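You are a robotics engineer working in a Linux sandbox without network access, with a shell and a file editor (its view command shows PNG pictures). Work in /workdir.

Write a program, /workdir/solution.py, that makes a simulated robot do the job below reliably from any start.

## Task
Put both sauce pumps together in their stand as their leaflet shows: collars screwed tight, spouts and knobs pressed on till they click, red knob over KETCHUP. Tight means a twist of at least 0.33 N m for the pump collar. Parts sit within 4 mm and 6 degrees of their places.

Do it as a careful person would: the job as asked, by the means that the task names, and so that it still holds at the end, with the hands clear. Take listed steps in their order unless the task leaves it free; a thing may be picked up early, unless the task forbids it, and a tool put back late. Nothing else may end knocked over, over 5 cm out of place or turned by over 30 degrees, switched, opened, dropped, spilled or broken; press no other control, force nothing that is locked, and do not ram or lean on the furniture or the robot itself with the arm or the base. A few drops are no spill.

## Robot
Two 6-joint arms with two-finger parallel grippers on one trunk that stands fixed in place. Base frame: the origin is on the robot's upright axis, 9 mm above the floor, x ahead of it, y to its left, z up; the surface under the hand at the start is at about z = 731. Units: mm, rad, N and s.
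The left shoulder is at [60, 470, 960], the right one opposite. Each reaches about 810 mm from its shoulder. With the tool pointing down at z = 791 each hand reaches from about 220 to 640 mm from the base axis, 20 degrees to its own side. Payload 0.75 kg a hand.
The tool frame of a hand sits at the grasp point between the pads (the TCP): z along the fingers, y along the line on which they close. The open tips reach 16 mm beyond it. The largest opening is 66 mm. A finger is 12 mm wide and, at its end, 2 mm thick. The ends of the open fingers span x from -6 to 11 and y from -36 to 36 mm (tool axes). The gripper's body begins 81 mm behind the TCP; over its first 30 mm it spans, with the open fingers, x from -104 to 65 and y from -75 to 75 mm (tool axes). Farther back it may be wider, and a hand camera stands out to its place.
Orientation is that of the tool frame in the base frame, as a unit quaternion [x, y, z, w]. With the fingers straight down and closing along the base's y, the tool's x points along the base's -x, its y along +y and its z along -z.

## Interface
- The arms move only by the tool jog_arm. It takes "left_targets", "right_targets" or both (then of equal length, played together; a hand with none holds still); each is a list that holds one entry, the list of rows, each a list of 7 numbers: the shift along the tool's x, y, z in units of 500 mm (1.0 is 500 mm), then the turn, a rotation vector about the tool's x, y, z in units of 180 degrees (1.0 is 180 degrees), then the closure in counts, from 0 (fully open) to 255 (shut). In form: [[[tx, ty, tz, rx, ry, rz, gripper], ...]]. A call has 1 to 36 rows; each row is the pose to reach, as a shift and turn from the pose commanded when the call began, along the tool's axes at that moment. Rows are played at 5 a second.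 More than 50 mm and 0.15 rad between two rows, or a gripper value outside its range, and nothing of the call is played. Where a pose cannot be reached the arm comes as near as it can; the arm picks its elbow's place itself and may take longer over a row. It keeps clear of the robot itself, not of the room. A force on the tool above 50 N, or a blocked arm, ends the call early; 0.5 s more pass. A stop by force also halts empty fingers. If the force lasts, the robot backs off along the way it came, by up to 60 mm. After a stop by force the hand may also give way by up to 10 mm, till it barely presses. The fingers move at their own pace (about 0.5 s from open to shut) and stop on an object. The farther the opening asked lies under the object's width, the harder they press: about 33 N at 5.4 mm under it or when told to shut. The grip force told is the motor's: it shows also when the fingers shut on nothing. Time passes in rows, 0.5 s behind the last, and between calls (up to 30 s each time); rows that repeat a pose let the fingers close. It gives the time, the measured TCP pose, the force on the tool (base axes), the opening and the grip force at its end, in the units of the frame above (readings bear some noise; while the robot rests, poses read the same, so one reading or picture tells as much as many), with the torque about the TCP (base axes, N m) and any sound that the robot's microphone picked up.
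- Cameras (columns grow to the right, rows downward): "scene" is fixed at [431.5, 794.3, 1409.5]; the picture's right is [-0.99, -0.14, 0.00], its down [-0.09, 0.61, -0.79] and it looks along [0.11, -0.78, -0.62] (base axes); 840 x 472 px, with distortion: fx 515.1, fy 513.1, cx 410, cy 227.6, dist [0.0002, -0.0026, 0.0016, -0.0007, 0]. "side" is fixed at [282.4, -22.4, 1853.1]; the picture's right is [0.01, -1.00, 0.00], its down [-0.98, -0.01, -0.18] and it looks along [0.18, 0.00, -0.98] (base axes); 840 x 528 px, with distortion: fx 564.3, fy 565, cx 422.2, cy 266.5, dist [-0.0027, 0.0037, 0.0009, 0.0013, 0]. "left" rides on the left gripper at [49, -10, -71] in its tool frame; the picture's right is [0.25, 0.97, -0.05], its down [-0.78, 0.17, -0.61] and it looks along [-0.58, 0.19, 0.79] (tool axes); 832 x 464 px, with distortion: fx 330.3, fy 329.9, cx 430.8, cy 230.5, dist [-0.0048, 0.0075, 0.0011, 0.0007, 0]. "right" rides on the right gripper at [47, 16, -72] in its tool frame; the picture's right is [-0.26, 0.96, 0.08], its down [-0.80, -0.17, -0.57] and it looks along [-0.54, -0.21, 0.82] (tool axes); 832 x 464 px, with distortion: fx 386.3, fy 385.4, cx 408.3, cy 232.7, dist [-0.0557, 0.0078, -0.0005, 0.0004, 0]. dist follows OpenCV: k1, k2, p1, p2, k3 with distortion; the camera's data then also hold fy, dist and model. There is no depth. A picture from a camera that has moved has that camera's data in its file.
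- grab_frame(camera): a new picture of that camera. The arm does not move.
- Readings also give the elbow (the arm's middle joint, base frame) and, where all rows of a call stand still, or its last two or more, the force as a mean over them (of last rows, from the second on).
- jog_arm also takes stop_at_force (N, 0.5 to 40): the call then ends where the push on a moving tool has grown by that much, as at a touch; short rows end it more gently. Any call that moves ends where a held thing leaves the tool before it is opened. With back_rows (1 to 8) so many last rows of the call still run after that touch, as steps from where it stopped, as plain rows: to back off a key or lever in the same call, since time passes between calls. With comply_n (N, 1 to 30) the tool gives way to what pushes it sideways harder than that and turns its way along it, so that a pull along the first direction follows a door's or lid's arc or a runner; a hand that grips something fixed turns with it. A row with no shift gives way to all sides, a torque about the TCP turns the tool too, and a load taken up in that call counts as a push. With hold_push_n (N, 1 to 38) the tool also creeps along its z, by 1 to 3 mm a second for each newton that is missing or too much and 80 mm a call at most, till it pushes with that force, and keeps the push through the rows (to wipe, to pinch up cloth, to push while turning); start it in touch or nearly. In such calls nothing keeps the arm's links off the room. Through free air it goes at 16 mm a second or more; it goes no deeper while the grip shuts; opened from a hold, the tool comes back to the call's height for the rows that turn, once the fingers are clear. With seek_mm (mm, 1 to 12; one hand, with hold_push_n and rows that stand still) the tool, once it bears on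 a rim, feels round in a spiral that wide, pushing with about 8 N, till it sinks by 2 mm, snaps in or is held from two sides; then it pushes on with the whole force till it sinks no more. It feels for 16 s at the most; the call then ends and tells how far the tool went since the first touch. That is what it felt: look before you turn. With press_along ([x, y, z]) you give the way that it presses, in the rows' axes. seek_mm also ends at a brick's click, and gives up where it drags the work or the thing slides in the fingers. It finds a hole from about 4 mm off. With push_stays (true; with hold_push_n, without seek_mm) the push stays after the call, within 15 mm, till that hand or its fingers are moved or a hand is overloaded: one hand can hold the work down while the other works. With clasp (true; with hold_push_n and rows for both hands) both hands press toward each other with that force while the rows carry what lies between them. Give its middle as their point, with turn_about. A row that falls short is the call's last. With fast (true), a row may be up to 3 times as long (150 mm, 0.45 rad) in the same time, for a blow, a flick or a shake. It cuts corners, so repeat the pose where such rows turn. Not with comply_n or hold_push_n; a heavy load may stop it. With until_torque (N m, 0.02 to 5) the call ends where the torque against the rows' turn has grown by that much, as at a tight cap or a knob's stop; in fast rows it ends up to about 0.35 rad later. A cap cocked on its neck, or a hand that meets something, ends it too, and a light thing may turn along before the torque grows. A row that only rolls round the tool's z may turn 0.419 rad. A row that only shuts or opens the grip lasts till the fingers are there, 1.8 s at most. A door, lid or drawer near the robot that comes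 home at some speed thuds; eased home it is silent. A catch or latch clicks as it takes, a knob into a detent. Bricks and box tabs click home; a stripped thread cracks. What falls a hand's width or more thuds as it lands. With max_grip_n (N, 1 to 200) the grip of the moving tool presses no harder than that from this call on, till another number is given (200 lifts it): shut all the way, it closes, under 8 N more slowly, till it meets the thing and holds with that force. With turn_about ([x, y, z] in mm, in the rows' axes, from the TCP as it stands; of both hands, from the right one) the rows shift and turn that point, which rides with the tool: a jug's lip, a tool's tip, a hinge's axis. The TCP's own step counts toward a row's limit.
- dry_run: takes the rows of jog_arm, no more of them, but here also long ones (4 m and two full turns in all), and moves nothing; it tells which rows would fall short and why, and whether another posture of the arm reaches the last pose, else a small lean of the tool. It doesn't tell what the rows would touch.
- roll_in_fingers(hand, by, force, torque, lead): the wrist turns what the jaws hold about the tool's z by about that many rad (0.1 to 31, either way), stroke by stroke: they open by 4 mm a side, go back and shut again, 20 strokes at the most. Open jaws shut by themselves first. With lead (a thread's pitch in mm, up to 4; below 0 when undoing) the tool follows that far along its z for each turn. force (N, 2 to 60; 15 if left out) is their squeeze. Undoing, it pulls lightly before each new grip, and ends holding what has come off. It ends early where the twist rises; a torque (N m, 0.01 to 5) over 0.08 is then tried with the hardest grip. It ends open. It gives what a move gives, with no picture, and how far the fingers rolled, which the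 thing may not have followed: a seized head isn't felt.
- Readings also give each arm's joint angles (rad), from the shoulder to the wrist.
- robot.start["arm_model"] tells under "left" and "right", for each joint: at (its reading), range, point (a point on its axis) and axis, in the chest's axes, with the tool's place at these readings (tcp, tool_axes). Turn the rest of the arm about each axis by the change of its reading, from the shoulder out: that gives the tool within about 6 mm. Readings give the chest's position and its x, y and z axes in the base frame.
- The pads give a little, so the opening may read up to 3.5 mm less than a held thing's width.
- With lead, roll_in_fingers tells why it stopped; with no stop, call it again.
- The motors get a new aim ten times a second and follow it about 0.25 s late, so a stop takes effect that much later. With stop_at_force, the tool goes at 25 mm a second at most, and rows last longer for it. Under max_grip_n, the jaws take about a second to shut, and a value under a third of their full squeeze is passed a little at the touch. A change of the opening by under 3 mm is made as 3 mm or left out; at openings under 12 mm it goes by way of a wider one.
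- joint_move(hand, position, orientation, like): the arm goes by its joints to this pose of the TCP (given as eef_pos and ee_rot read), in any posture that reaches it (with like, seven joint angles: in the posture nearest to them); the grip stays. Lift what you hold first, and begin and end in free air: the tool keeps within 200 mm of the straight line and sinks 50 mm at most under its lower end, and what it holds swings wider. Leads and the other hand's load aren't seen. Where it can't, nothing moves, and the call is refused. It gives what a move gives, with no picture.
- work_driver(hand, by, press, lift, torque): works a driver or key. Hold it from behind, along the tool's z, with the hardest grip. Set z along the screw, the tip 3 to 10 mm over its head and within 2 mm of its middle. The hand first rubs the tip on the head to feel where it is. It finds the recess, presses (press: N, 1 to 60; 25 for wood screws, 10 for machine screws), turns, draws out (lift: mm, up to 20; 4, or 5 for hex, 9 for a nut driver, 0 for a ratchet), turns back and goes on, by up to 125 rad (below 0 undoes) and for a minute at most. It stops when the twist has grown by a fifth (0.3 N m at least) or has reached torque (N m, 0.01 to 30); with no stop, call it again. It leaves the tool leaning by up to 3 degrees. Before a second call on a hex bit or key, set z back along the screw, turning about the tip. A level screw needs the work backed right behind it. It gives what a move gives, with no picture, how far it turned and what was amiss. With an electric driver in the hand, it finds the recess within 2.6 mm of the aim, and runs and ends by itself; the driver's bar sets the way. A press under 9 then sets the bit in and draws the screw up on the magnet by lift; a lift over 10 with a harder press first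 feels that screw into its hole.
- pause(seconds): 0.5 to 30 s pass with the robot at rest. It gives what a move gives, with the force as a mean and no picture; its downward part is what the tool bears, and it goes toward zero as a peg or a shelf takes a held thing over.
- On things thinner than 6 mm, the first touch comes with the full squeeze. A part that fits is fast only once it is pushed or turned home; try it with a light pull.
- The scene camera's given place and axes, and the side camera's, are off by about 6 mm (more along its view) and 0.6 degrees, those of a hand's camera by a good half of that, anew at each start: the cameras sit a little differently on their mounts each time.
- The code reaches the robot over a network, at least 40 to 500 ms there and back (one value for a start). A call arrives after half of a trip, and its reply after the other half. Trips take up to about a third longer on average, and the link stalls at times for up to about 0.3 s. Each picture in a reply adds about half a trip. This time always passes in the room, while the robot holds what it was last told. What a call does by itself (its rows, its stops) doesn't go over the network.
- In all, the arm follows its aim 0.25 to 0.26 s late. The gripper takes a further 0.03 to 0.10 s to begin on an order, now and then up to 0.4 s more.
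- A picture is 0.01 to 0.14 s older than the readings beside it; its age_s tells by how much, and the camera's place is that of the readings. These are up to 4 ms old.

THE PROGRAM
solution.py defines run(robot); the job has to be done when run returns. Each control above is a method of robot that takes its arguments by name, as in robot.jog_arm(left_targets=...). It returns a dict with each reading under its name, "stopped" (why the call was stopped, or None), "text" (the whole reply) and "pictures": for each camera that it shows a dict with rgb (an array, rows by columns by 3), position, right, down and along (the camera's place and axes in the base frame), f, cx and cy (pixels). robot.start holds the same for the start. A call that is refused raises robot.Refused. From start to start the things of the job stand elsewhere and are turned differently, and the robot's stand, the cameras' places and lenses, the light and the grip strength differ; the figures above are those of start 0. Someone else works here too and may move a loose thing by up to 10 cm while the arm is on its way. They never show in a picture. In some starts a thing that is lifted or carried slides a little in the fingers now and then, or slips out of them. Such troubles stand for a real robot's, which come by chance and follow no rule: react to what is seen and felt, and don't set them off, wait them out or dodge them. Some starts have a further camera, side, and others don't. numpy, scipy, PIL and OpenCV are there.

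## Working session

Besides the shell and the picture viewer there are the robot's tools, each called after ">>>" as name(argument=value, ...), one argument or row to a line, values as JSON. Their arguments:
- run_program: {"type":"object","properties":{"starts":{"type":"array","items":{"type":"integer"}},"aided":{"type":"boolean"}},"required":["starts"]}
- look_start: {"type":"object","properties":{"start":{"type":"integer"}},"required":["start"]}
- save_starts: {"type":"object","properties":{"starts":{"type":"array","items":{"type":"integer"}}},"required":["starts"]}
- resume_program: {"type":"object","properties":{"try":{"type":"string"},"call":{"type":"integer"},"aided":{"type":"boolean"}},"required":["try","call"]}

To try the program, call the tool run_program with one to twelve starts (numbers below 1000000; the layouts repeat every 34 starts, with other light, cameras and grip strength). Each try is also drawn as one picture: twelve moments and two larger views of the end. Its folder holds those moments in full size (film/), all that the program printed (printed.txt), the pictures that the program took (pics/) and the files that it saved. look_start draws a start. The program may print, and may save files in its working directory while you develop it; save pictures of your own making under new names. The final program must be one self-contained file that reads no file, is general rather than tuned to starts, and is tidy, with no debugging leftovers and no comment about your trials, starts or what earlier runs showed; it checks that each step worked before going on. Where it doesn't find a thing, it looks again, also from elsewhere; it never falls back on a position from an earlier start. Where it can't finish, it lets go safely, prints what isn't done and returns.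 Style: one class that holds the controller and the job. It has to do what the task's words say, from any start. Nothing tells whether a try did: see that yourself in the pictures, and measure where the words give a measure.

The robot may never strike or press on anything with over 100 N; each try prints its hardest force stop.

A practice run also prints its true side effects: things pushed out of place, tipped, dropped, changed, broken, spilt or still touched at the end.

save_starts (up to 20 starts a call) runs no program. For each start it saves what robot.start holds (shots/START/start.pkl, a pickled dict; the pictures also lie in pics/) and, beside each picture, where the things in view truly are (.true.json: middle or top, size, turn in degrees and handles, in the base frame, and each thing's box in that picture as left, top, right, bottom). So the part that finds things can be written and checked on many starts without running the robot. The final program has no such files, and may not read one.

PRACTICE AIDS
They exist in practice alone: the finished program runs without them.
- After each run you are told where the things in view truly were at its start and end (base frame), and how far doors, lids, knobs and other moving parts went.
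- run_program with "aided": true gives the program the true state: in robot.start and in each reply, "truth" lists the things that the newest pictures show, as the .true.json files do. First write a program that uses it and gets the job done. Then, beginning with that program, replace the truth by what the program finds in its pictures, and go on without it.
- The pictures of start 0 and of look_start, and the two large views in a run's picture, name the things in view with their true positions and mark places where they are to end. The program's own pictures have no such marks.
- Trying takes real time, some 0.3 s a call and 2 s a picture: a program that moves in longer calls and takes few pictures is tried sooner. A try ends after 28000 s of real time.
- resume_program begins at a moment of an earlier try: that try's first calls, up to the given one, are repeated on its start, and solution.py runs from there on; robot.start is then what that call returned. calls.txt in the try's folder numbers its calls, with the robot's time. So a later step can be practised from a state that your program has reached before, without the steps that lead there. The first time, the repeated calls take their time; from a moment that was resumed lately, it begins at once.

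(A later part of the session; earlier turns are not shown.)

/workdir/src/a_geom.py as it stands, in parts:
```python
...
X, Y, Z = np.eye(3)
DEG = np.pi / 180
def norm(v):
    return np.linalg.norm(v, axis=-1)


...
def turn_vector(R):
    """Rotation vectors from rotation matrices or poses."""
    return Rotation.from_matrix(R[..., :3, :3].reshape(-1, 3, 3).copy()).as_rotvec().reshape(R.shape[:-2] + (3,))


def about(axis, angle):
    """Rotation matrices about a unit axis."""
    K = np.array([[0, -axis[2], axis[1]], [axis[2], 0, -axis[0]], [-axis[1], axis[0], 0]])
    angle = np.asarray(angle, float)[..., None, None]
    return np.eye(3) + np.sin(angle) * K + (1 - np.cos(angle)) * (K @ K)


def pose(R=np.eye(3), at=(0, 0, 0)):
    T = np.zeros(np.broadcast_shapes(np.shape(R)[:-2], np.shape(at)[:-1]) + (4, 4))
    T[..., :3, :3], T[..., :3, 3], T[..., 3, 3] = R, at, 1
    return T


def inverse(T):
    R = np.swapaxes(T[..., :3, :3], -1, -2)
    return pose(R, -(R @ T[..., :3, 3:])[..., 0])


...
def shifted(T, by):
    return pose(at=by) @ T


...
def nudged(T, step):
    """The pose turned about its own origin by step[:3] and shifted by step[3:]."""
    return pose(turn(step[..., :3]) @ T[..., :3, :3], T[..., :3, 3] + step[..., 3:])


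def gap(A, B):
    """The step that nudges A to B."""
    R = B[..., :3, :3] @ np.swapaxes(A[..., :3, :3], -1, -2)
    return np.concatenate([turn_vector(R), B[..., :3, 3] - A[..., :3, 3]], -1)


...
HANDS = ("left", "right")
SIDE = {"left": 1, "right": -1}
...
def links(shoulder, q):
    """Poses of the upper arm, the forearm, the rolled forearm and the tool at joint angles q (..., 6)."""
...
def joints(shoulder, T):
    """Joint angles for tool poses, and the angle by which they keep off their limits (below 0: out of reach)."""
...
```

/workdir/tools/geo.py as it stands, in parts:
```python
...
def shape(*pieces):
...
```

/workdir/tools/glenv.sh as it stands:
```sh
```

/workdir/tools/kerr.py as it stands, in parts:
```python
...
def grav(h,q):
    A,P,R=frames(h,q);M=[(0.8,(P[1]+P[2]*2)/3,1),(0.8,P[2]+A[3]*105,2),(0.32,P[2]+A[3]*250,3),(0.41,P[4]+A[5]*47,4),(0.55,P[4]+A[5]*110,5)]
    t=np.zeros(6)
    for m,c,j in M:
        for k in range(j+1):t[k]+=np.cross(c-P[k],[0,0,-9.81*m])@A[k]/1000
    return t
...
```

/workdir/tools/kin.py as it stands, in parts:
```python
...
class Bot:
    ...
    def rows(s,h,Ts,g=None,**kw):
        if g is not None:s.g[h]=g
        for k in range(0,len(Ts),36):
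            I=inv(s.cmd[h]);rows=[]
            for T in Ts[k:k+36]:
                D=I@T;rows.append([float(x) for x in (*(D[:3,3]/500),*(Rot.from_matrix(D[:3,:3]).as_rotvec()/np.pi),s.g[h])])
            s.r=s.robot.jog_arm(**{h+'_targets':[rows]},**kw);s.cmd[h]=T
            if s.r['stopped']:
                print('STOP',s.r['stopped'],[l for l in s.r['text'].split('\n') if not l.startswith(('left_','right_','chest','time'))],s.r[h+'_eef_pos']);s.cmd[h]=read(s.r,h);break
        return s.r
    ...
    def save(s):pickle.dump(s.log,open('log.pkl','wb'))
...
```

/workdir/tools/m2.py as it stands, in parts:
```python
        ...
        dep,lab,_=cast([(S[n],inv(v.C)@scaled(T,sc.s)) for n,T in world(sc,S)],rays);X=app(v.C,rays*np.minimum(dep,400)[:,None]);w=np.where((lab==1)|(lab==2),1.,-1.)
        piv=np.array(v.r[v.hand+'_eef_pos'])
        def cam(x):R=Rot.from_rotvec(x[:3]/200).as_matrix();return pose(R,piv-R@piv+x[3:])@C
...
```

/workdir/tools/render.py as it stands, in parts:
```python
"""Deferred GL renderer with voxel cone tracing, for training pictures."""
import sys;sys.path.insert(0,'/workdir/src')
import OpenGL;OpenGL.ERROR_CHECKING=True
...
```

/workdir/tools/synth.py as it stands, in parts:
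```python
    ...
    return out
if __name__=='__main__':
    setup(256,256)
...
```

```bash
cd /workdir && cat > tools/train.py <<'EOF'
"""python tools/train.py NAME STEPS LR REALSHARE [INIT] ; start several for more cores (shared weights)."""
import sys,os,glob,time,numpy as np,cv2
from scipy.linalg.blas import sgemm
from scipy.sparse import csr_matrix
sys.path.insert(0,'/workdir/src');from a_geom import LABELS,L
cv2.setNumThreads(1)
CH=[32,48,64,64,64];K=len(LABELS)
SH=[(48,32),(288,32)]
for a,b in zip(CH,CH[1:]):SH+=[(4*a,b),(9*b,b),(9*b,b)]
for a,b in zip(CH[::-1],CH[-2::-1]):SH+=[(a,b),(9*b,b)]
SH+=[(32,K)];NP=sum((a+1)*b for a,b in SH)
def views(f):
    o=0;W=[]
    for a,b in SH:m=f[o:o+(a+1)*b].reshape(a+1,b);W.append((m[:-1],m[-1]));o+=m.size
    return W
def edge0(y):y[0]=0;y[-1]=0;y[:,0]=0;y[:,-1]=0;return y
def pad(x):y=np.empty((x.shape[0]+2,x.shape[1]+2,x.shape[2]),'f');y[1:-1,1:-1]=x;return edge0(y)
def conv(x,W,y):
    h,w,c=x.shape;X=x.reshape(-1,c);Yf=y.reshape(h*w,-1)[w+1:-w-1];B=990000//(c*c)//16*16;Wt=[k.T for k in W.reshape(9,c,-1)]
    for o in range(0,len(Yf),B):
        t=Yf[o:o+B].T;n=t.shape[1]
        for k in range(9):s=o+k//3*w+k%3;sgemm(1.,Wt[k],X[s:s+n].T,1.,t,0,0,1)
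    return edge0(y)
def convb(x,W,g,G,dx):
    h,w,c=x.shape;X=x.reshape(-1,c);gf=g.reshape(h*w,-1)[w+1:-w-1];B=990000//(c*c)//16*16;Gt=[k.T for k in G[0].reshape(9,c,-1)]
    for o in range(0,len(gf),B):
        t=gf[o:o+B].T;n=t.shape[1]
        for k in range(9):s=o+k//3*w+k%3;sgemm(1.,t,X[s:s+n].T,1.,Gt[k],0,1,1)
    G[1][:]+=np.ones(len(gf),'f')@gf
    return conv(g,np.ascontiguousarray(W.reshape(9,c,-1)[::-1].transpose(0,2,1)),dx)
def full(x,b):y=np.empty_like(x);y.reshape(len(x),-1)[:]=np.tile(b,x.shape[1]);return y
def relu(x):return np.maximum(x,0,out=x)
MIX=np.array([[1.4,8,0],[1.4,-8,-8],[1.4,0,8]],'f')
def prep(rgb):return cv2.transform(cv2.LUT(rgb,(np.sqrt(np.arange(256)/255)-.62).astype('f')),MIX.T)
def upb(g):
    """adjoint of bilinear doubling; g is padded"""
    g=g.copy();g[0]=g[1];g[-1]=g[-2];g[:,0]=g[:,1];g[:,-1]=g[:,-2];a=g[1:-2:2]+g[2:-1:2];a*=3;a+=g[:-3:2];a+=g[3::2];b=a[:,1:-2:2]+a[:,2:-1:2];b*=3;b+=a[:,:-3:2];b+=a[:,3::2];b*=1/16;return b
def forward(W,rgb):
    x=pad(prep(rgb));h,w=rgb.shape[0]//2,rgb.shape[1]//2
    c0=np.lib.stride_tricks.as_strided(x,(h,w,4,12),(x.strides[0]*2,24,x.strides[0],4)).reshape(-1,48);a0=pad(relu(c0@W[0][0]+W[0][1]).reshape(h,w,-1));e=[relu(conv(a0,W[1][0],full(a0,W[1][1])))];D=[];Up=[];i=2
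    for l in range(4):
        h//=2;w//=2;c=e[-1][1:-1,1:-1].reshape(h,2,w,-1).transpose(0,2,1,3).reshape(h*w,-1);a=pad(relu(c@W[i][0]+W[i][1]).reshape(h,w,-1));b=relu(conv(a,W[i+1][0],full(a,W[i+1][1])));e.append(relu(conv(b,W[i+2][0],a+W[i+2][1])));D.append((c,a,b));i+=3
    x=e[4]
    for l in(3,2,1,0):
        c=x[1:-1,1:-1].reshape(h*w,-1);a=e[l].copy();a[1:-1,1:-1]+=cv2.resize((c@W[i][0]+W[i][1]).reshape(h,w,-1),(2*w,2*h));relu(a);h*=2;w*=2;x=conv(a,W[i+1][0],a+W[i+1][1])
        if l:relu(x)
        Up.append((c,a,x));i+=2
    return x,(c0,a0,e,D,Up)
def backward(W,G,g,tape):
    c0,a0,e,D,Up=tape;i=len(W)-1;ge=[]
    def lin(i,c,g):G[i][0][:]+=c.T@g;G[i][1][:]+=np.ones(len(g),'f')@g
    for l in range(4):
        i-=2;c,a,x=Up[3-l]
        if l:g*=x>0
        g=convb(a,W[i+1][0],g,G[i+1],g.copy());g*=a>0;ge.append(g);u=upb(g);uf=u.reshape(len(c),-1);lin(i,c,uf);g=pad((uf@W[i][0].T).reshape(*u.shape[:2],-1))
    for l in(3,2,1,0):
        i-=3;c,a,b=D[l];g*=e[l+1]>0;gb=convb(b,W[i+2][0],g,G[i+2],np.zeros_like(b));gb*=b>0;g=convb(a,W[i+1][0],gb,G[i+1],g);g*=a>0;h,w=a.shape[0]-2,a.shape[1]-2;gf=g[1:-1,1:-1].reshape(h*w,-1);lin(i,c,gf)
        g=ge[l];g[1:-1,1:-1]+=(gf@W[i][0].T).reshape(h,w,2,-1).transpose(0,2,1,3).reshape(2*h,2*w,-1)
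    g*=e[0]>0;g=convb(a0,W[1][0],g,G[1],np.zeros_like(a0));g*=a0>0;lin(0,c0,g[1:-1,1:-1].reshape(len(c0),-1))
def logits(W,rgb):
    h,w=rgb.shape[:2];x=forward(W,np.pad(rgb,((0,-h%32),(0,-w%32),(0,0)),'edge'))[0][1:h//2+1,1:w//2+1];return x@W[-1][0]+W[-1][1]
IMP=np.ones(256,'f')*1.6;IMP[[L.room,L.mat,L.robot]]=.45;IMP[[L.holder,L.wall,L.well,L.ketchup,L.mustard]]=.9;IMP[[L.ball,L.socket,L.socket_in,L.plug,L.piston,L.rod,L.collar_in,L.stem,L.hub,L.bore,L.spring_end,L.flange]]=2.6
def augment(rgb,r):
    U,G=r.uniform,r.normal;v=(np.arange(256)[:,None]/255)*np.exp(G(0,.035,3)+G(0,.03)*np.array([1,-1,1])+np.clip(G(0,.15),-.45,.25));k=U(.7,.95);v=np.where(v>k,k+(1-k)*np.tanh((v-k)/(1-k)),v)**np.exp(G(0,.1));b=U(-.04,.04)
    x=cv2.LUT(rgb,((v*(U(.94,1)-b)+b)*255).astype('f')[:,None]);s=U(.8,1.2);x=cv2.transform(x,np.eye(3)*s+(1-s)/3);t=U(.3,1.15);x=cv2.GaussianBlur(x,(0,0),t)
    o=r.integers(0,256,2);n=NOISE[r.integers(3)][o[0]:o[0]+x.shape[0],o[1]:o[1]+x.shape[1]];x=cv2.scaleAdd(n,U(0,2.1)**2,x)
    if r.random()<.7:a=U(0,1);x=cv2.addWeighted(x,1+a,cv2.GaussianBlur(x,(0,0),U(.9,1.6)),-a,0)
    return cv2.convertScaleAbs(relu(x))
def sample(lab,r,n=3072):
    k=np.ones((3,3),'u1');hi=cv2.dilate(lab,k);imp=cv2.LUT(lab,IMP);b=((hi!=cv2.erode(lab,k))&(hi<255))*cv2.dilate(imp,k)**1.3
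    s=cv2.resize(b+imp**2*.012,None,fx=.25,fy=.25,interpolation=cv2.INTER_AREA);w=cv2.GaussianBlur(s,(0,0),.7)+cv2.GaussianBlur(s,(0,0),3)*.4+.008;c=np.cumsum(w.ravel());j=np.searchsorted(c,(np.arange(n)+r.random())/(n+1)*c[-1])
    y=j//w.shape[1]*4+r.integers(0,4,n);x=j%w.shape[1]*4+r.integers(0,4,n);ok=lab[y,x]<255;return y[ok],x[ok],min(1.6,(w.mean()/.12)**.6)
def one(W,G,rgb,lab,r):
    y,x,wt=sample(lab,r)
    if len(y)<50:return 0,0
    f,tape=forward(W,rgb);h,w,c=f.shape;fy=np.clip(y/2+.75,1,h-2.001);fx=np.clip(x/2+.75,1,w-2.001);iy,ix=fy.astype(int),fx.astype(int);fy-=iy;fx-=ix;i=iy*w+ix;n=len(i)
    S=csr_matrix((np.c_[(1-fy)*(1-fx),(1-fy)*fx,fy*(1-fx),fy*fx].astype('f').ravel(),np.c_[i,i+1,i+w,i+w+1].ravel(),np.arange(n+1)*4),(n,h*w));p=S@f.reshape(-1,c);z=p@W[-1][0]+W[-1][1];z-=z.max(1)[:,None];np.maximum(z,-22,out=z);np.exp(z,out=z);z/=z.sum(1)[:,None];t=lab[y,x];pt=z[np.arange(n),t]
    if G is not None:
        z-=.0002/K;z[np.arange(n),t]-=.9998;z*=np.float32(wt/3072);G[-1][0][:]+=p.T@z;G[-1][1][:]+=z.sum(0);backward(W,G,edge0((S.T@(z@W[-1][0].T)).reshape(h,w,c)),tape)
    return -np.log(pt).mean()*wt,wt
def ortho(M):
    M=M/(np.linalg.norm(M)+1e-12)
    for _ in range(5):A=M.T@M;M=3.4445*M+M@(-4.775*A+2.0315*A@A)
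    return M
def quantise(f,step=.2):
    o=f.copy();ints=[];scales=[]
    for w,b in views(o):
        s=np.float16(np.sqrt((w**2).mean(0))*step*min(1,(w.size/30000)**.5)*(1.15 if w.size>3e4 else .9)+1e-4);s=np.maximum(s,np.float16(np.abs(w).max(0)/120));q=np.round(w/s);w[:]=q*s;b[:]=np.float16(b);ints.append(q.astype('i1'));scales+=[s,np.float16(b)]
    return o,ints,scales
_n=np.random.default_rng(0).normal(0,1,(512,512,4)).astype('f');_n=_n[...,:3]*.6+_n[...,3:]*.8;NOISE=[_n,cv2.GaussianBlur(_n,(0,0),.55)*1.7,cv2.GaussianBlur(_n,(0,0),.9)*2.4]
def fetch(fs,r):
    with open(fs[r.integers(len(fs))],'rb') as f:n=(os.fstat(f.fileno()).st_size-128)//262144;a=np.frombuffer(os.pread(f.fileno(),262144,128+262144*int(r.integers(n))),'u1').reshape(256,256,4)
    if r.random()<.5:a=a[:,::-1]
    if r.random()<.04:a=np.rot90(a,r.integers(4))
    return augment(np.ascontiguousarray(a[...,:3]),r),np.ascontiguousarray(a[...,3])
if __name__=='__main__':
    name,steps,lr,share=sys.argv[1],int(sys.argv[2]),float(sys.argv[3]),float(sys.argv[4]);r=np.random.default_rng();path=f'/dev/shm/{name}.bin';new=not os.path.exists(path);M=np.asarray(np.memmap(path,'f','w+' if new else 'r+',shape=(3*NP+1,)));P,M1,M2=M[:-1].reshape(3,-1)
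    if new:
        for k,(w,b) in enumerate(views(P)):w[:]=r.normal(0,(2/len(w))**.5*(.4 if k in(4,7,10,13) or k>13 else 1),w.shape)
        if len(sys.argv)>5:P[:]=np.load(sys.argv[5])
    acc=np.zeros((2,2));t0=time.time();done=0
    while M[-1]<steps:
        if done%50==0:fs=[glob.glob('/workdir/data/syn_*.npy'),glob.glob('/workdir/data/real_*.npy')]
        u=M[-1]/steps;g=np.zeros(NP,'f');G=views(g);W=views(quantise(P)[0] if share and u>.85 else P.copy())
        for b in range(8):k=int(r.random()<share);acc[k]+=one(W,G,*fetch(fs[k],r),r)
        n=np.linalg.norm(g)
        if not np.isfinite(n):continue
        g/=n;M[-1]+=1;s=int(M[-1]);e=np.float32(lr*min(s/150,1,(1-u)/.7+.003));M1*=.92;M1+=.08*g;M2*=.995;M2+=.005*g*g+1e-20;ad=views(M1/(np.sqrt(M2/np.float32(1-.995**s))+1e-7))
        for k,((w,b),(m,_),(a,ab)) in enumerate(zip(views(P),views(M1*.92+.08*g),ad)):
            w*=1-e*.03;w-=e*(a*1.5 if k==len(SH)-1 else ortho(m)*np.float32(3.2*max(1,w.shape[1]/len(w))**.5));b-=e*ab
        done+=1
        if done%250==0:print(s,(acc[:,0]/(acc[:,1]+1e-9)).round(4),round(time.time()-t0),flush=True);acc*=0;np.save(f'/workdir/data/{name}.npy',P)
    np.save(f'/workdir/data/{name}.npy',P)
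EOF
cat > /tmp/a.py <<'EOF'
import sys;sys.path.insert(0,'tools')
from train import *
r=np.random.default_rng(0);P=np.zeros(NP,'f');print(NP)
for k,(w,b) in enumerate(views(P)):w[:]=r.normal(0,(2/len(w))**.5*(.4 if k in(4,7,10,13) or k>13 else 1),w.shape)
while not glob.glob('data/syn_*'):time.sleep(3)
fs=glob.glob('data/syn_*');x,l=fetch(fs,r);g=np.zeros(NP,'f');one(views(P),views(g),x,l,np.random.default_rng(1))
for k in range(len(SH)):
    d=np.zeros(NP,'f');views(d)[k][0][:]=views(g)[k][0];views(d)[k][1][:]=views(g)[k][1];d*=.003/np.linalg.norm(d)
    print(round((one(views(P+d),None,x,l,np.random.default_rng(1))[0]-one(views(P-d),None,x,l,np.random.default_rng(1))[0])/2/(g@d),3),end=' ')
import cProfile,pstats
def go():
    for i in range(40):one(views(P),views(g),*fetch(fs,r),r)
pr=cProfile.Profile(time.process_time);pr.runcall(go);pstats.Stats(pr).sort_stats('tottime').print_stats(14)
EOF
export OPENBLAS_NUM_THREADS=1 MALLOC_MMAP_THRESHOLD_=1000000000 MALLOC_TRIM_THRESHOLD_=1000000000; python /tmp/a.py | cut -c1-150; cat /tmp/syn11.log
```

```text
Still running in the background as job /tmp/bash_jobs.1000/6a5a9701e8e9 (pid 2673).
```

```bash
cd /workdir; cat /tmp/syn11.log /tmp/syn12.log; ls -la data; ps aux | grep python | head; cat /tmp/bash_jobs.1000/6a5a9701e8e9/std*
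```

```text
bash: line 122: setsid: command not found
bash: line 122: setsid: command not found
total 43548
drwxr-xr-x  2 agent agent     4096 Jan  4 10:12 .
drwxr-xr-x 11 agent agent     4096 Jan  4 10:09 ..
-rw-r--r--  1 agent agent  6830336 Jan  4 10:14 leaf_raw.npy
-rw-r--r--  1 agent agent 37748864 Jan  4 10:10 pano_raw.npy
agent     2810  0.0  0.0   4320  2620 ?        S    10:27   0:00 grep python
```

```bash
cd /workdir && cat > tools/env.sh <<'EOF'
. /workdir/tools/glenv.sh
export LP_NUM_THREADS=0 OPENBLAS_NUM_THREADS=1 MALLOC_MMAP_THRESHOLD_=1000000000 MALLOC_TRIM_THRESHOLD_=1000000000
bgrun(){ python -c "import subprocess,sys;subprocess.Popen(sys.argv[2:],stdout=open(sys.argv[1],'w'),stderr=subprocess.STDOUT,stdin=subprocess.DEVNULL,start_new_session=True,preexec_fn=lambda:__import__('os').nice(15))" "$@"; }
EOF
. tools/env.sh; for k in 11 12; do bgrun /tmp/syn$k.log python tools/synth.py $k 17; done; sleep 150; cat /tmp/syn11.log; ls data; cat /tmp/bash_jobs.1000/6a5a9701e8e9/std*
```

```text
leaf_raw.npy
pano_raw.npy
syn_11_0.npy
syn_12_0.npy
443575
1.006 1.001 1.0 1.0 0.999 1.0 0.999 1.0 1.002 1.0 1.0 1.0 1.002 1.0 0.999 0.999 1.001 1.0 1.0 1.0 1.001 1.0 1.0          46281 function calls in 1.448

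   Ordered by: internal time
   List reduced from 159 to 14 due to restriction <14>

   ncalls  tottime  percall  cumtime  percall filename:lineno(function)
     1040    0.585    0.001    0.591    0.001 /workdir/tools/train.py:18(conv)
      520    0.311    0.001    0.616    0.001 /workdir/tools/train.py:24(convb)
      360    0.079    0.000    0.081    0.000 /workdir/tools/train.py:51(lin)
       40    0.075    0.002    0.813    0.020 /workdir/tools/train.py:49(backward)
       40    0.074    0.002    0.481    0.012 /workdir/tools/train.py:38(forward)
      880    0.045    0.000    0.045    0.000 /workdir/tools/train.py:32(relu)
     9480    0.035    0.000    0.035    0.000 {method 'reshape' of 'numpy.ndarray' objects}
       40    0.025    0.001    1.385    0.035 /workdir/tools/train.py:73(one)
      600    0.020    0.000    0.020    0.000 {built-in method numpy.ascontiguousarray}
      200    0.020    0.000    0.020    0.000 {resize}
      160    0.017    0.000    0.019    0.000 /workdir/tools/train.py:35(upb)
      148    0.017    0.000    0.017    0.000 {GaussianBlur}
      480    0.013    0.000    0.013    0.000 {method 'copy' of 'numpy.ndarray' objects}
      480    0.012    0.000    0.012    0.000 {method 'reduce' of 'numpy.ufunc' objects}
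```

```bash
cd /workdir && . tools/env.sh; for k in 11 12; do bgrun /tmp/train$k.log bash -c "while [ ! -f data/syn_${k}_16.npy ]; do sleep 3; done; sleep $((k*3-33)); python tools/train.py n1 26000 0.004 0"; done
cat > tools/bot.py <<'EOF'
import sys,pickle;sys.path[:0]=['/workdir/src','/workdir/tools']
from a_geom import *
np.set_printoptions(precision=2,suppress=True,linewidth=200)
SHO={h:np.array([60,470.*SIDE[h],960]) for h in HANDS}
def read(r,h):return pose(Rotation.from_quat(r[h+'_ee_rot']).as_matrix(),r[h+'_eef_pos'])
def tool(yaw,tilt,p,roll=0):return pose(about(Z,yaw*DEG)@about(Y,-tilt*DEG)@np.diag([-1.,1,-1])@about(Z,roll*DEG),p)
def fk(h,q):return links(SHO[h],np.asarray(q))[3]
def ik(h,T):return joints(SHO[h],T)[0]
def say(r):return [l for l in r['text'].split('\n') if not l.startswith(('left_','right_','chest','time','stops so'))]
class Bot:
    def __init__(s,robot,start=6):
        import kerr;s.grav=kerr.grav
        s.robot=robot;s.r=robot.start;s.cmd={h:read(s.r,h) for h in HANDS};s.g={h:0 for h in HANDS};s.log=[];X=pickle.load(open('/workdir/v/kerr.pkl','rb'));s.x={h:X[start,h] for h in HANDS};s.trace=[]
    def off(s,h,q):x=s.x[h];g=s.grav(h,q);return x[:6]+x[12:18]*g+x[18:24]*np.tanh(g/.03)
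    def q(s,h):return ik(h,read(s.r,h))
    def true(s,h):q=s.q(h);return fk(h,q+s.off(h,q))
    def toread(s,h,T):
        q,m=joints(SHO[h],T)
        if m<0:print('UNREACHABLE',m,q)
        return fk(h,q-s.off(h,q))
    def rows(s,h,Ts,g=None,**kw):
        if g is not None:s.g[h]=g
        for k in range(0,len(Ts),36):
            D=inverse(s.cmd[h])@np.array(Ts[k:k+36]);rows=np.c_[D[:,:3,3]/500,turn_vector(D)/np.pi,np.full(len(D),s.g[h])].tolist()
            s.r=s.robot.jog_arm(**{h+'_targets':[rows]},**kw);s.cmd[h]=Ts[k:k+36][-1];s.trace.append((h,ik(h,s.cmd[h]),s.q(h),{k:v for k,v in s.r.items() if k not in('truth','pictures')}))
            if say(s.r):print('  >',say(s.r))
            if s.r['stopped']:s.cmd[h]=read(s.r,h);break
        return s.r
    def jmove(s,h,T,g=None,hold=3):
        a=ik(h,s.cmd[h]);b=ik(h,T)
        for n in range(1,200):
            Ts=fk(h,a+(b-a)*np.linspace(0,1,n+1)[:,None]);d=gap(Ts[:-1],Ts[1:])
            if norm(d[:,3:]).max()<40 and norm(d[:,:3]).max()<.14:break
        return s.rows(h,list(Ts[1:])+[Ts[-1]]*hold,g)
    def lin(s,h,T,g=None,step=20,hold=0,**kw):
        A=s.cmd[h];d=gap(A,T);n=max(1,int(np.ceil(max(norm(d[3:])/step,norm(d[:3])/.14))))
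        return s.rows(h,[nudged(A,d*k/n) for k in range(1,n+1)]+[T]*hold,g,**kw)
    def shot(s,c,tag=''):
        r=s.robot.grab_frame(camera=c);s.log.append(dict(cam=c,tag=tag,pic=r['pictures'][c],r={k:v for k,v in {**s.r,**r}.items() if k not in('pictures','text')}));return r
    def save(s):pickle.dump((s.log,s.trace),open('log.pkl','wb'))
    def rep(s,h,tag=''):print(tag,'t',s.r['time'],'dq',np.degrees(s.q(h)-ik(h,s.cmd[h])),'pos',np.array(s.r[h+'_eef_pos']),'F',np.array(s.r[h+'_contact_force']),np.array(s.r[h+'_moment']))
EOF
cat > solution.py <<'EOF'
import sys;sys.path.insert(0,'/workdir/tools')
from bot import *
def run(robot):
    b=Bot(robot);h='left';T=tool(-40,45,[540,40,960])
    b.jmove('right',tool(0,0,[350,-400,1000]))
    b.jmove(h,T,hold=0);b.rep(h,'arrive')
    for k in range(3):b.rows(h,[T]);b.rep(h,'hold')
    b.r=robot.pause(seconds=5);b.rep(h,'5s');q=ik(h,T)
    for k in list(range(1,9))+list(range(7,-9,-1)):
        b.rows(h,[fk(h,q+k*.2*DEG*np.array([1,1,1,2,2,2]))]*2);b.rep(h,k)
    for amp in(1.5,1.5):
        b.rows(h,[fk(h,q+amp*DEG*(1-k/12)*(-1)**(k//2)) for k in range(13)]);b.rep(h,'dither')
    T=tool(-30,20,[330,330,800]);b.jmove(h,shifted(T,100*Z),255);b.lin(h,T,step=10,hold=2);b.rep(h,'above')
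    for k in range(18):b.lin(h,shifted(T,-(14+3*k)*Z),hold=1);b.rep(h,f'down{14+3*k}')
    b.lin(h,T,hold=2);b.rep(h,'up')
    for f in(2,5,10):
        b.lin(h,shifted(T,-60*Z),step=3,stop_at_force=f);b.rep(h,f'stop{f}');b.rows(h,[b.cmd[h]]*3);b.rep(h,'hold');b.lin(h,T,hold=2)
    b.lin(h,shifted(T,-20*Z));b.rows(h,[b.cmd[h]]*15,hold_push_n=10,press_along=list(-T[2,:3]));b.rep(h,'push');b.rows(h,[b.cmd[h]]*3);b.rep(h,'hold');b.lin(h,T,hold=2);b.rep(h,'up')
    b.save()
EOF
```

```text
(no output)
```

>>> run_program(
  starts=[6],
  aided=true,
)

```text
start 6: the program crashed; ended at 42 s after 31 calls; force stops 0; side effects: none; picture: runs/011_start6/film.png
truly, at the start (base frame, mm): drip pan middle [424.0, 214.0, 766.0], turned 90.0 degrees; drip grate middle [436.0, -268.0, 767.0], turned 77.0 degrees; pump barrel middle [545.0, 140.0, 806.0], turned 100.0 degrees; valve ball middle [410.0, 27.0, 767.0], turned 162.0 degrees; pump spring middle [559.0, 247.0, 784.0], turned -17.0 degrees; pump plunger middle [544.0, 204.0, 795.0], turned 65.0 degrees; sauce jar middle [631.0, 181.0, 805.0], turned 167.0 degrees; pump lid middle [638.0, 308.0, 772.0], turned -97.0 degrees; pump barrel middle [550.0, -204.0, 806.0], turned 112.0 degrees; valve ball middle [468.0, -417.0, 767.0], turned 115.0 degrees; pump spring middle [518.0, -342.0, 784.0], turned 156.0 degrees; pump plunger middle [563.0, -291.0, 795.0], turned 161.0 degrees; sauce jar middle [636.0, -216.0, 805.0], turned -3.0 degrees; pump lid middle [644.0, -376.0, 772.0], turned 83.0 degrees; pump collar middle [484.0, 149.0, 772.0], turned -149.0 degrees; pump spout middle [520.0, 336.0, 787.0], turned -89.0 degrees
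truly, at the end (base frame, mm): drip pan middle [424.0, 214.0, 766.0], turned 90.0 degrees; drip grate middle [436.0, -268.0, 767.0], turned 77.0 degrees; pump barrel middle [545.0, 140.0, 806.0], turned 100.0 degrees; valve ball middle [410.0, 27.0, 767.0], turned 162.0 degrees; pump spring middle [559.0, 247.0, 784.0], turned -17.0 degrees; pump plunger middle [544.0, 204.0, 795.0], turned 65.0 degrees; sauce jar middle [631.0, 181.0, 805.0], turned 167.0 degrees; pump lid middle [638.0, 308.0, 772.0], turned -97.0 degrees; pump barrel middle [550.0, -204.0, 806.0], turned 112.0 degrees; valve ball middle [468.0, -417.0, 767.0], turned 115.0 degrees; pump spring middle [518.0, -342.0, 784.0], turned 156.0 degrees; pump plunger middle [563.0, -291.0, 795.0], turned 161.0 degrees; sauce jar middle [636.0, -216.0, 805.0], turned -3.0 degrees; pump lid middle [644.0, -376.0, 772.0], turned 83.0 degrees; pump collar middle [484.0, 149.0, 772.0], turned -149.0 degrees; pump spout middle [520.0, 336.0, 787.0], turned -89.0 degrees
] [ 0.09 -0.01  0.01]
  > ["left joints allow a turn about the tool's z of: [3.142, -2.967]"]
-1 t 33.8 dq [ 0.21  1.43  0.08 -0.14  0.76  0.28] pos [539.   39.8 946.1] F [ 0.3  0.2 -4.4] [ 0.02 -0.06 -0.05]
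  > ["left joints allow a turn about the tool's z of: [3.142, -2.967]"]
-2 t 34.9 dq [ 0.25  1.4   0.09 -0.28  0.65  0.34] pos [538.7  36.4 951.3] F [ 2.3 -0.9 -3.4] [ 0.12  0.08 -0.05]
  > ["left joints allow a turn about the tool's z of: [3.142, -2.967]"]
-3 t 36.1 dq [ 0.41  1.53  0.14 -0.89  0.64  0.93] pos [538.3  33.6 954.2] F [ 0.1 -0.3 -3.2] [ 0.18  0.08 -0.03]
  > ["left joints allow a turn about the tool's z of: [3.142, -2.967]"]
-4 t 37.3 dq [ 0.35  1.35  0.15 -0.61  0.5   0.76] pos [537.7  29.9 961.3] F [ 0.5  1.4 -2.9] [-0.02 -0.1  -0.05]
  > ["left joints allow a turn about the tool's z of: [3.142, -2.967]"]
-5 t 38.4 dq [ 0.41  1.41  0.21 -0.95  0.8   0.92] pos [536.3  27.3 964.1] F [ 1.   0.5 -3.6] [ 0.13  0.01 -0.02]
  > ["left joints allow a turn about the tool's z of: [3.142, -2.967]"]
-6 t 39.6 dq [ 0.31  1.25  0.47 -0.6   0.23  0.86] pos [535.4  23.3 970.3] F [ 1.7 -1.5 -3.3] [ 0.16  0.03 -0.09]
  > ["left joints allow a turn about the tool's z of: [3.142, -2.967]"]
-7 t 40.8 dq [ 0.39  1.39  0.42 -0.77  0.37  0.93] pos [534.9  20.6 973.6] F [ 0.5 -0.4 -4.4] [ 0.13  0.   -0.02]
  > ["left joints allow a turn about the tool's z of: [3.142, -2.967]"]
-8 t 41.9 dq [ 0.34  1.36  0.32 -0.79  0.63  1.21] pos [533.5  17.2 978.9] F [ 0.5  0.9 -3.9] [ 0.04 -0.12 -0.07]
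Traceback (most recent call last):
  File "solution.py", line 12, in run
    b.rows(h,[fk(h,q+amp*DEG*(1-k/12)*(-1)**(k//2)) for k in range(13)]);b.rep(h,'dither')
    ~~~~~~^^^^^^^^^^^^^^^^^^^^^^^^^^^^^^^^^^^^^^^^^^^^^^^^^^^^^^^^^^^^^^
  File "/workdir/tools/bot.py", line 25, in rows
    s.r=s.robot.jog_arm(**{h+'_targets':[rows]},**kw);s.cmd[h]=Ts[k:k+36][-1];s.trace.append((h,ik(h,s.cmd[h]),s.q(h),{k:v for k,v in s.r.items() if k not in('truth','pictures')}))
        ~~~~~~~~~~~~~~~^^^^^^^^^^^^^^^^^^^^^^^^^^^^^^
Refused: row 1 steps farther than a row can; nothing moved
```

```bash
cd /workdir && head -52 runs/011_start6/printed.txt
```

```text
  > ["right joints allow a turn about the tool's z of: [2.793, -3.142]"]
  > ["left joints allow a turn about the tool's z of: [3.142, -2.967]"]
arrive t 5.1 dq [-0.07 -0.29 -0.39 -0.48  0.42 -0.07] pos [539.3  38.6 965.1] F [ 0.9 -1.   2.1] [-0.06  0.1   0.03]
  > ["left joints allow a turn about the tool's z of: [3.142, -2.967]"]
hold t 6.1 dq [-0.06 -0.21 -0.44 -0.5   0.27  0.1 ] pos [539.7  38.2 965. ] F [ 0.2 -0.9  2.9] [-0.01  0.17  0.08]
  > ["left joints allow a turn about the tool's z of: [3.142, -2.967]"]
hold t 7.1 dq [-0.06 -0.21 -0.44 -0.5   0.27  0.1 ] pos [539.7  38.2 965. ] F [ 1.5 -1.2  2.3] [0.03 0.13 0.05]
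  > ["left joints allow a turn about the tool's z of: [3.142, -2.967]"]
hold t 8.1 dq [-0.06 -0.21 -0.44 -0.5   0.27  0.1 ] pos [539.7  38.2 965. ] F [ 0.3 -1.5  2.8] [0.02 0.16 0.08]
5s t 13.8 dq [-0.06 -0.21 -0.43 -0.5   0.25  0.1 ] pos [539.7  38.2 964.9] F [ 0.9 -0.9  2.6] [0.03 0.18 0.08]
  > ["left joints allow a turn about the tool's z of: [3.142, -2.967]"]
1 t 15.0 dq [-0.18 -0.27 -0.43 -0.68  0.1  -0.09] pos [539.6  40.1 961.3] F [-0.2  0.4  1.5] [-0.14 -0.01  0.05]
  > ["left joints allow a turn about the tool's z of: [3.142, -2.967]"]
2 t 16.1 dq [-0.35 -0.14 -0.62  0.15  0.29 -0.55] pos [540.3  43.1 956.2] F [-1.   0.8  1.9] [-0.15 -0.06  0.03]
  > ["left joints allow a turn about the tool's z of: [3.142, -2.967]"]
3 t 17.4 dq [-0.32 -0.22 -0.28 -0.08  0.02 -0.69] pos [540.4  46.9 950.5] F [-0.3  0.4  1.8] [-0.07  0.04  0.06]
  > ["left joints allow a turn about the tool's z of: [3.142, -2.967]"]
4 t 18.6 dq [-0.31 -0.31 -0.36 -0.14 -0.17 -0.14] pos [541.6  49.8 948. ] F [ 0.9 -0.8  2.5] [-0.09 -0.09 -0.03]
  > ["left joints allow a turn about the tool's z of: [2.967, -2.967]"]
5 t 19.8 dq [-0.2  -0.3  -0.52 -0.67  0.02  0.17] pos [542.5  53.5 943.9] F [-0.2 -0.3  2.8] [-0.07 -0.08  0.12]
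  > ["left joints allow a turn about the tool's z of: [2.967, -2.967]"]
6 t 20.9 dq [-0.19 -0.29 -0.32 -1.06 -0.08  0.34] pos [542.2  57.  938. ] F [-0.8 -1.3  2.8] [-0.07  0.07  0.07]
  > ["left joints allow a turn about the tool's z of: [2.967, -2.967]"]
7 t 22.1 dq [-0.23 -0.27 -0.44 -0.37  0.11 -0.16] pos [543.4  61.3 933.9] F [-0.5 -1.1  1.3] [-0.07 -0.09  0.04]
  > ["left joints allow a turn about the tool's z of: [2.967, -2.967]"]
8 t 23.2 dq [-0.24 -0.2  -0.4  -0.4   0.   -0.32] pos [543.8  64.7 928.6] F [0.  0.1 1.4] [-0.14 -0.03  0.09]
  > ["left joints allow a turn about the tool's z of: [2.967, -2.967]"]
7 t 24.4 dq [-0.01 -0.02 -0.18 -0.55  0.23  0.08] pos [543.6  64.  928.9] F [-0.6 -0.7  1.4] [ 0.06  0.07 -0.02]
  > ["left joints allow a turn about the tool's z of: [2.967, -2.967]"]
6 t 25.6 dq [ 0.18  0.26 -0.14 -0.36  0.53  0.47] pos [543.9  62.9 929.4] F [-1.5  1.3  0. ] [ 0.14  0.04 -0.07]
  > ["left joints allow a turn about the tool's z of: [2.967, -2.967]"]
5 t 26.7 dq [ 0.31  0.39  0.19 -0.53  0.38  0.69] pos [543.3  60.8 930.3] F [-2.3  1.5 -1.8] [ 0.15  0.03 -0.11]
  > ["left joints allow a turn about the tool's z of: [3.142, -2.967]"]
4 t 28.0 dq [ 0.36  0.59  0.23 -0.93  0.49  0.74] pos [542.3  57.5 932. ] F [-3.2  3.9 -2. ] [-0.02  0.01 -0.04]
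  > ["left joints allow a turn about the tool's z of: [3.142, -2.967]"]
3 t 29.1 dq [ 0.27  0.78 -0.12 -0.63  0.7   0.73] pos [542.1  53.  936.5] F [-3.7  3.2 -2.6] [ 0.02 -0.14 -0.1 ]
  > ["left joints allow a turn about the tool's z of: [3.142, -2.967]"]
2 t 30.3 dq [ 0.28  1.    0.02 -0.68  0.54  0.91] pos [541.4  49.6 938. ] F [ 1.  -0.1 -1.6] [ 0.12  0.05 -0.06]
  > ["left joints allow a turn about the tool's z of: [3.142, -2.967]"]
1 t 31.5 dq [ 0.17  1.14  0.23 -0.02  0.57  0.13] pos [540.1  46.7 939.5] F [-1.9  2.4 -3.2] [ 0.01 -0.09 -0.04]
  > ["left joints allow a turn about the tool's z of: [3.142, -2.967]"]
0 t 32.6 dq [ 0.38  1.37  0.14 -0.83  0.43  0.63] pos [540.5  43.4 942.4] F [-0.2 -0.9 -2.9] [ 0.09 -0.01  0.01]
  > ["left joints allow a turn about the tool's z of: [3.142, -2.967]"]
-1 t 33.8 dq [ 0.21  1.43  0.08 -0.14  0.76  0.28] pos [539.   39.8 946.1] F [ 0.3  0.2 -4.4] [ 0.02 -0.06 -0.05]
  > ["left joints allow a turn about the tool's z of: [3.142, -2.967]"]
-2 t 34.9 dq [ 0.25  1.4   0.09 -0.28  0.65  0.34] pos [538.7  36.4 951.3] F [ 2.3 -0.9 -3.4] [ 0.12  0.08 -0.05]
  > ["left joints allow a turn about the tool's z of: [3.142, -2.967]"]
-3 t 36.1 dq [ 0.41  1.53  0.14 -0.89  0.64  0.93] pos [538.3  33.6 954.2] F [ 0.1 -0.3 -3.2] [ 0.18  0.08 -0.03]
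  > ["left joints allow a turn about the tool's z of: [3.142, -2.967]"]
-4 t 37.3 dq [ 0.35  1.35  0.15 -0.61  0.5   0.76] pos [537.7  29.9 961.3] F [ 0.5  1.4 -2.9] [-0.02 -0.1  -0.05]
  > ["left joints allow a turn about the tool's z of: [3.142, -2.967]"]
-5 t 38.4 dq [ 0.41  1.41  0.21 -0.95  0.8   0.92] pos [536.3  27.3 964.1] F [ 1.   0.5 -3.6] [ 0.13  0.01 -0.02]
```

```bash
cd /workdir; ls; ls data tools src; ps aux | grep -E "synth|train" | head; tail -5 /tmp/train11.log /tmp/train12.log
```

```text
data
pics
runs
shots
solution.py
src
start0
tools
v
data:
leaf_raw.npy
pano_raw.npy
syn_11_0.npy
syn_11_1.npy
syn_12_0.npy
syn_12_1.npy

src:
__pycache__
a_geom.py

tools:
__pycache__
ba.py
bot.py
crops.py
env.sh
ffit.py
geo.py
glenv.sh
kerr.py
kin.py
leaf.py
m2.py
measure0.py
pano.py
render.py
scales.json
sheet.py
show.py
synth.py
train.py
zoom.py
agent     2860  0.0  0.1   5260  4224 ?        SNs  10:30   0:00 bash -c while [ ! -f data/syn_11_16.npy ]; do sleep 3; done; sleep 0; python tools/train.py n1 26000 0.004 0
agent     2863  0.0  0.1   5260  4248 ?        SNs  10:30   0:00 bash -c while [ ! -f data/syn_12_16.npy ]; do sleep 3; done; sleep 3; python tools/train.py n1 26000 0.004 0
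agent     2984  0.0  0.0    652   296 ?        R    10:32   0:00 grep -E synth|traintail: option used in invalid context -- 5
```

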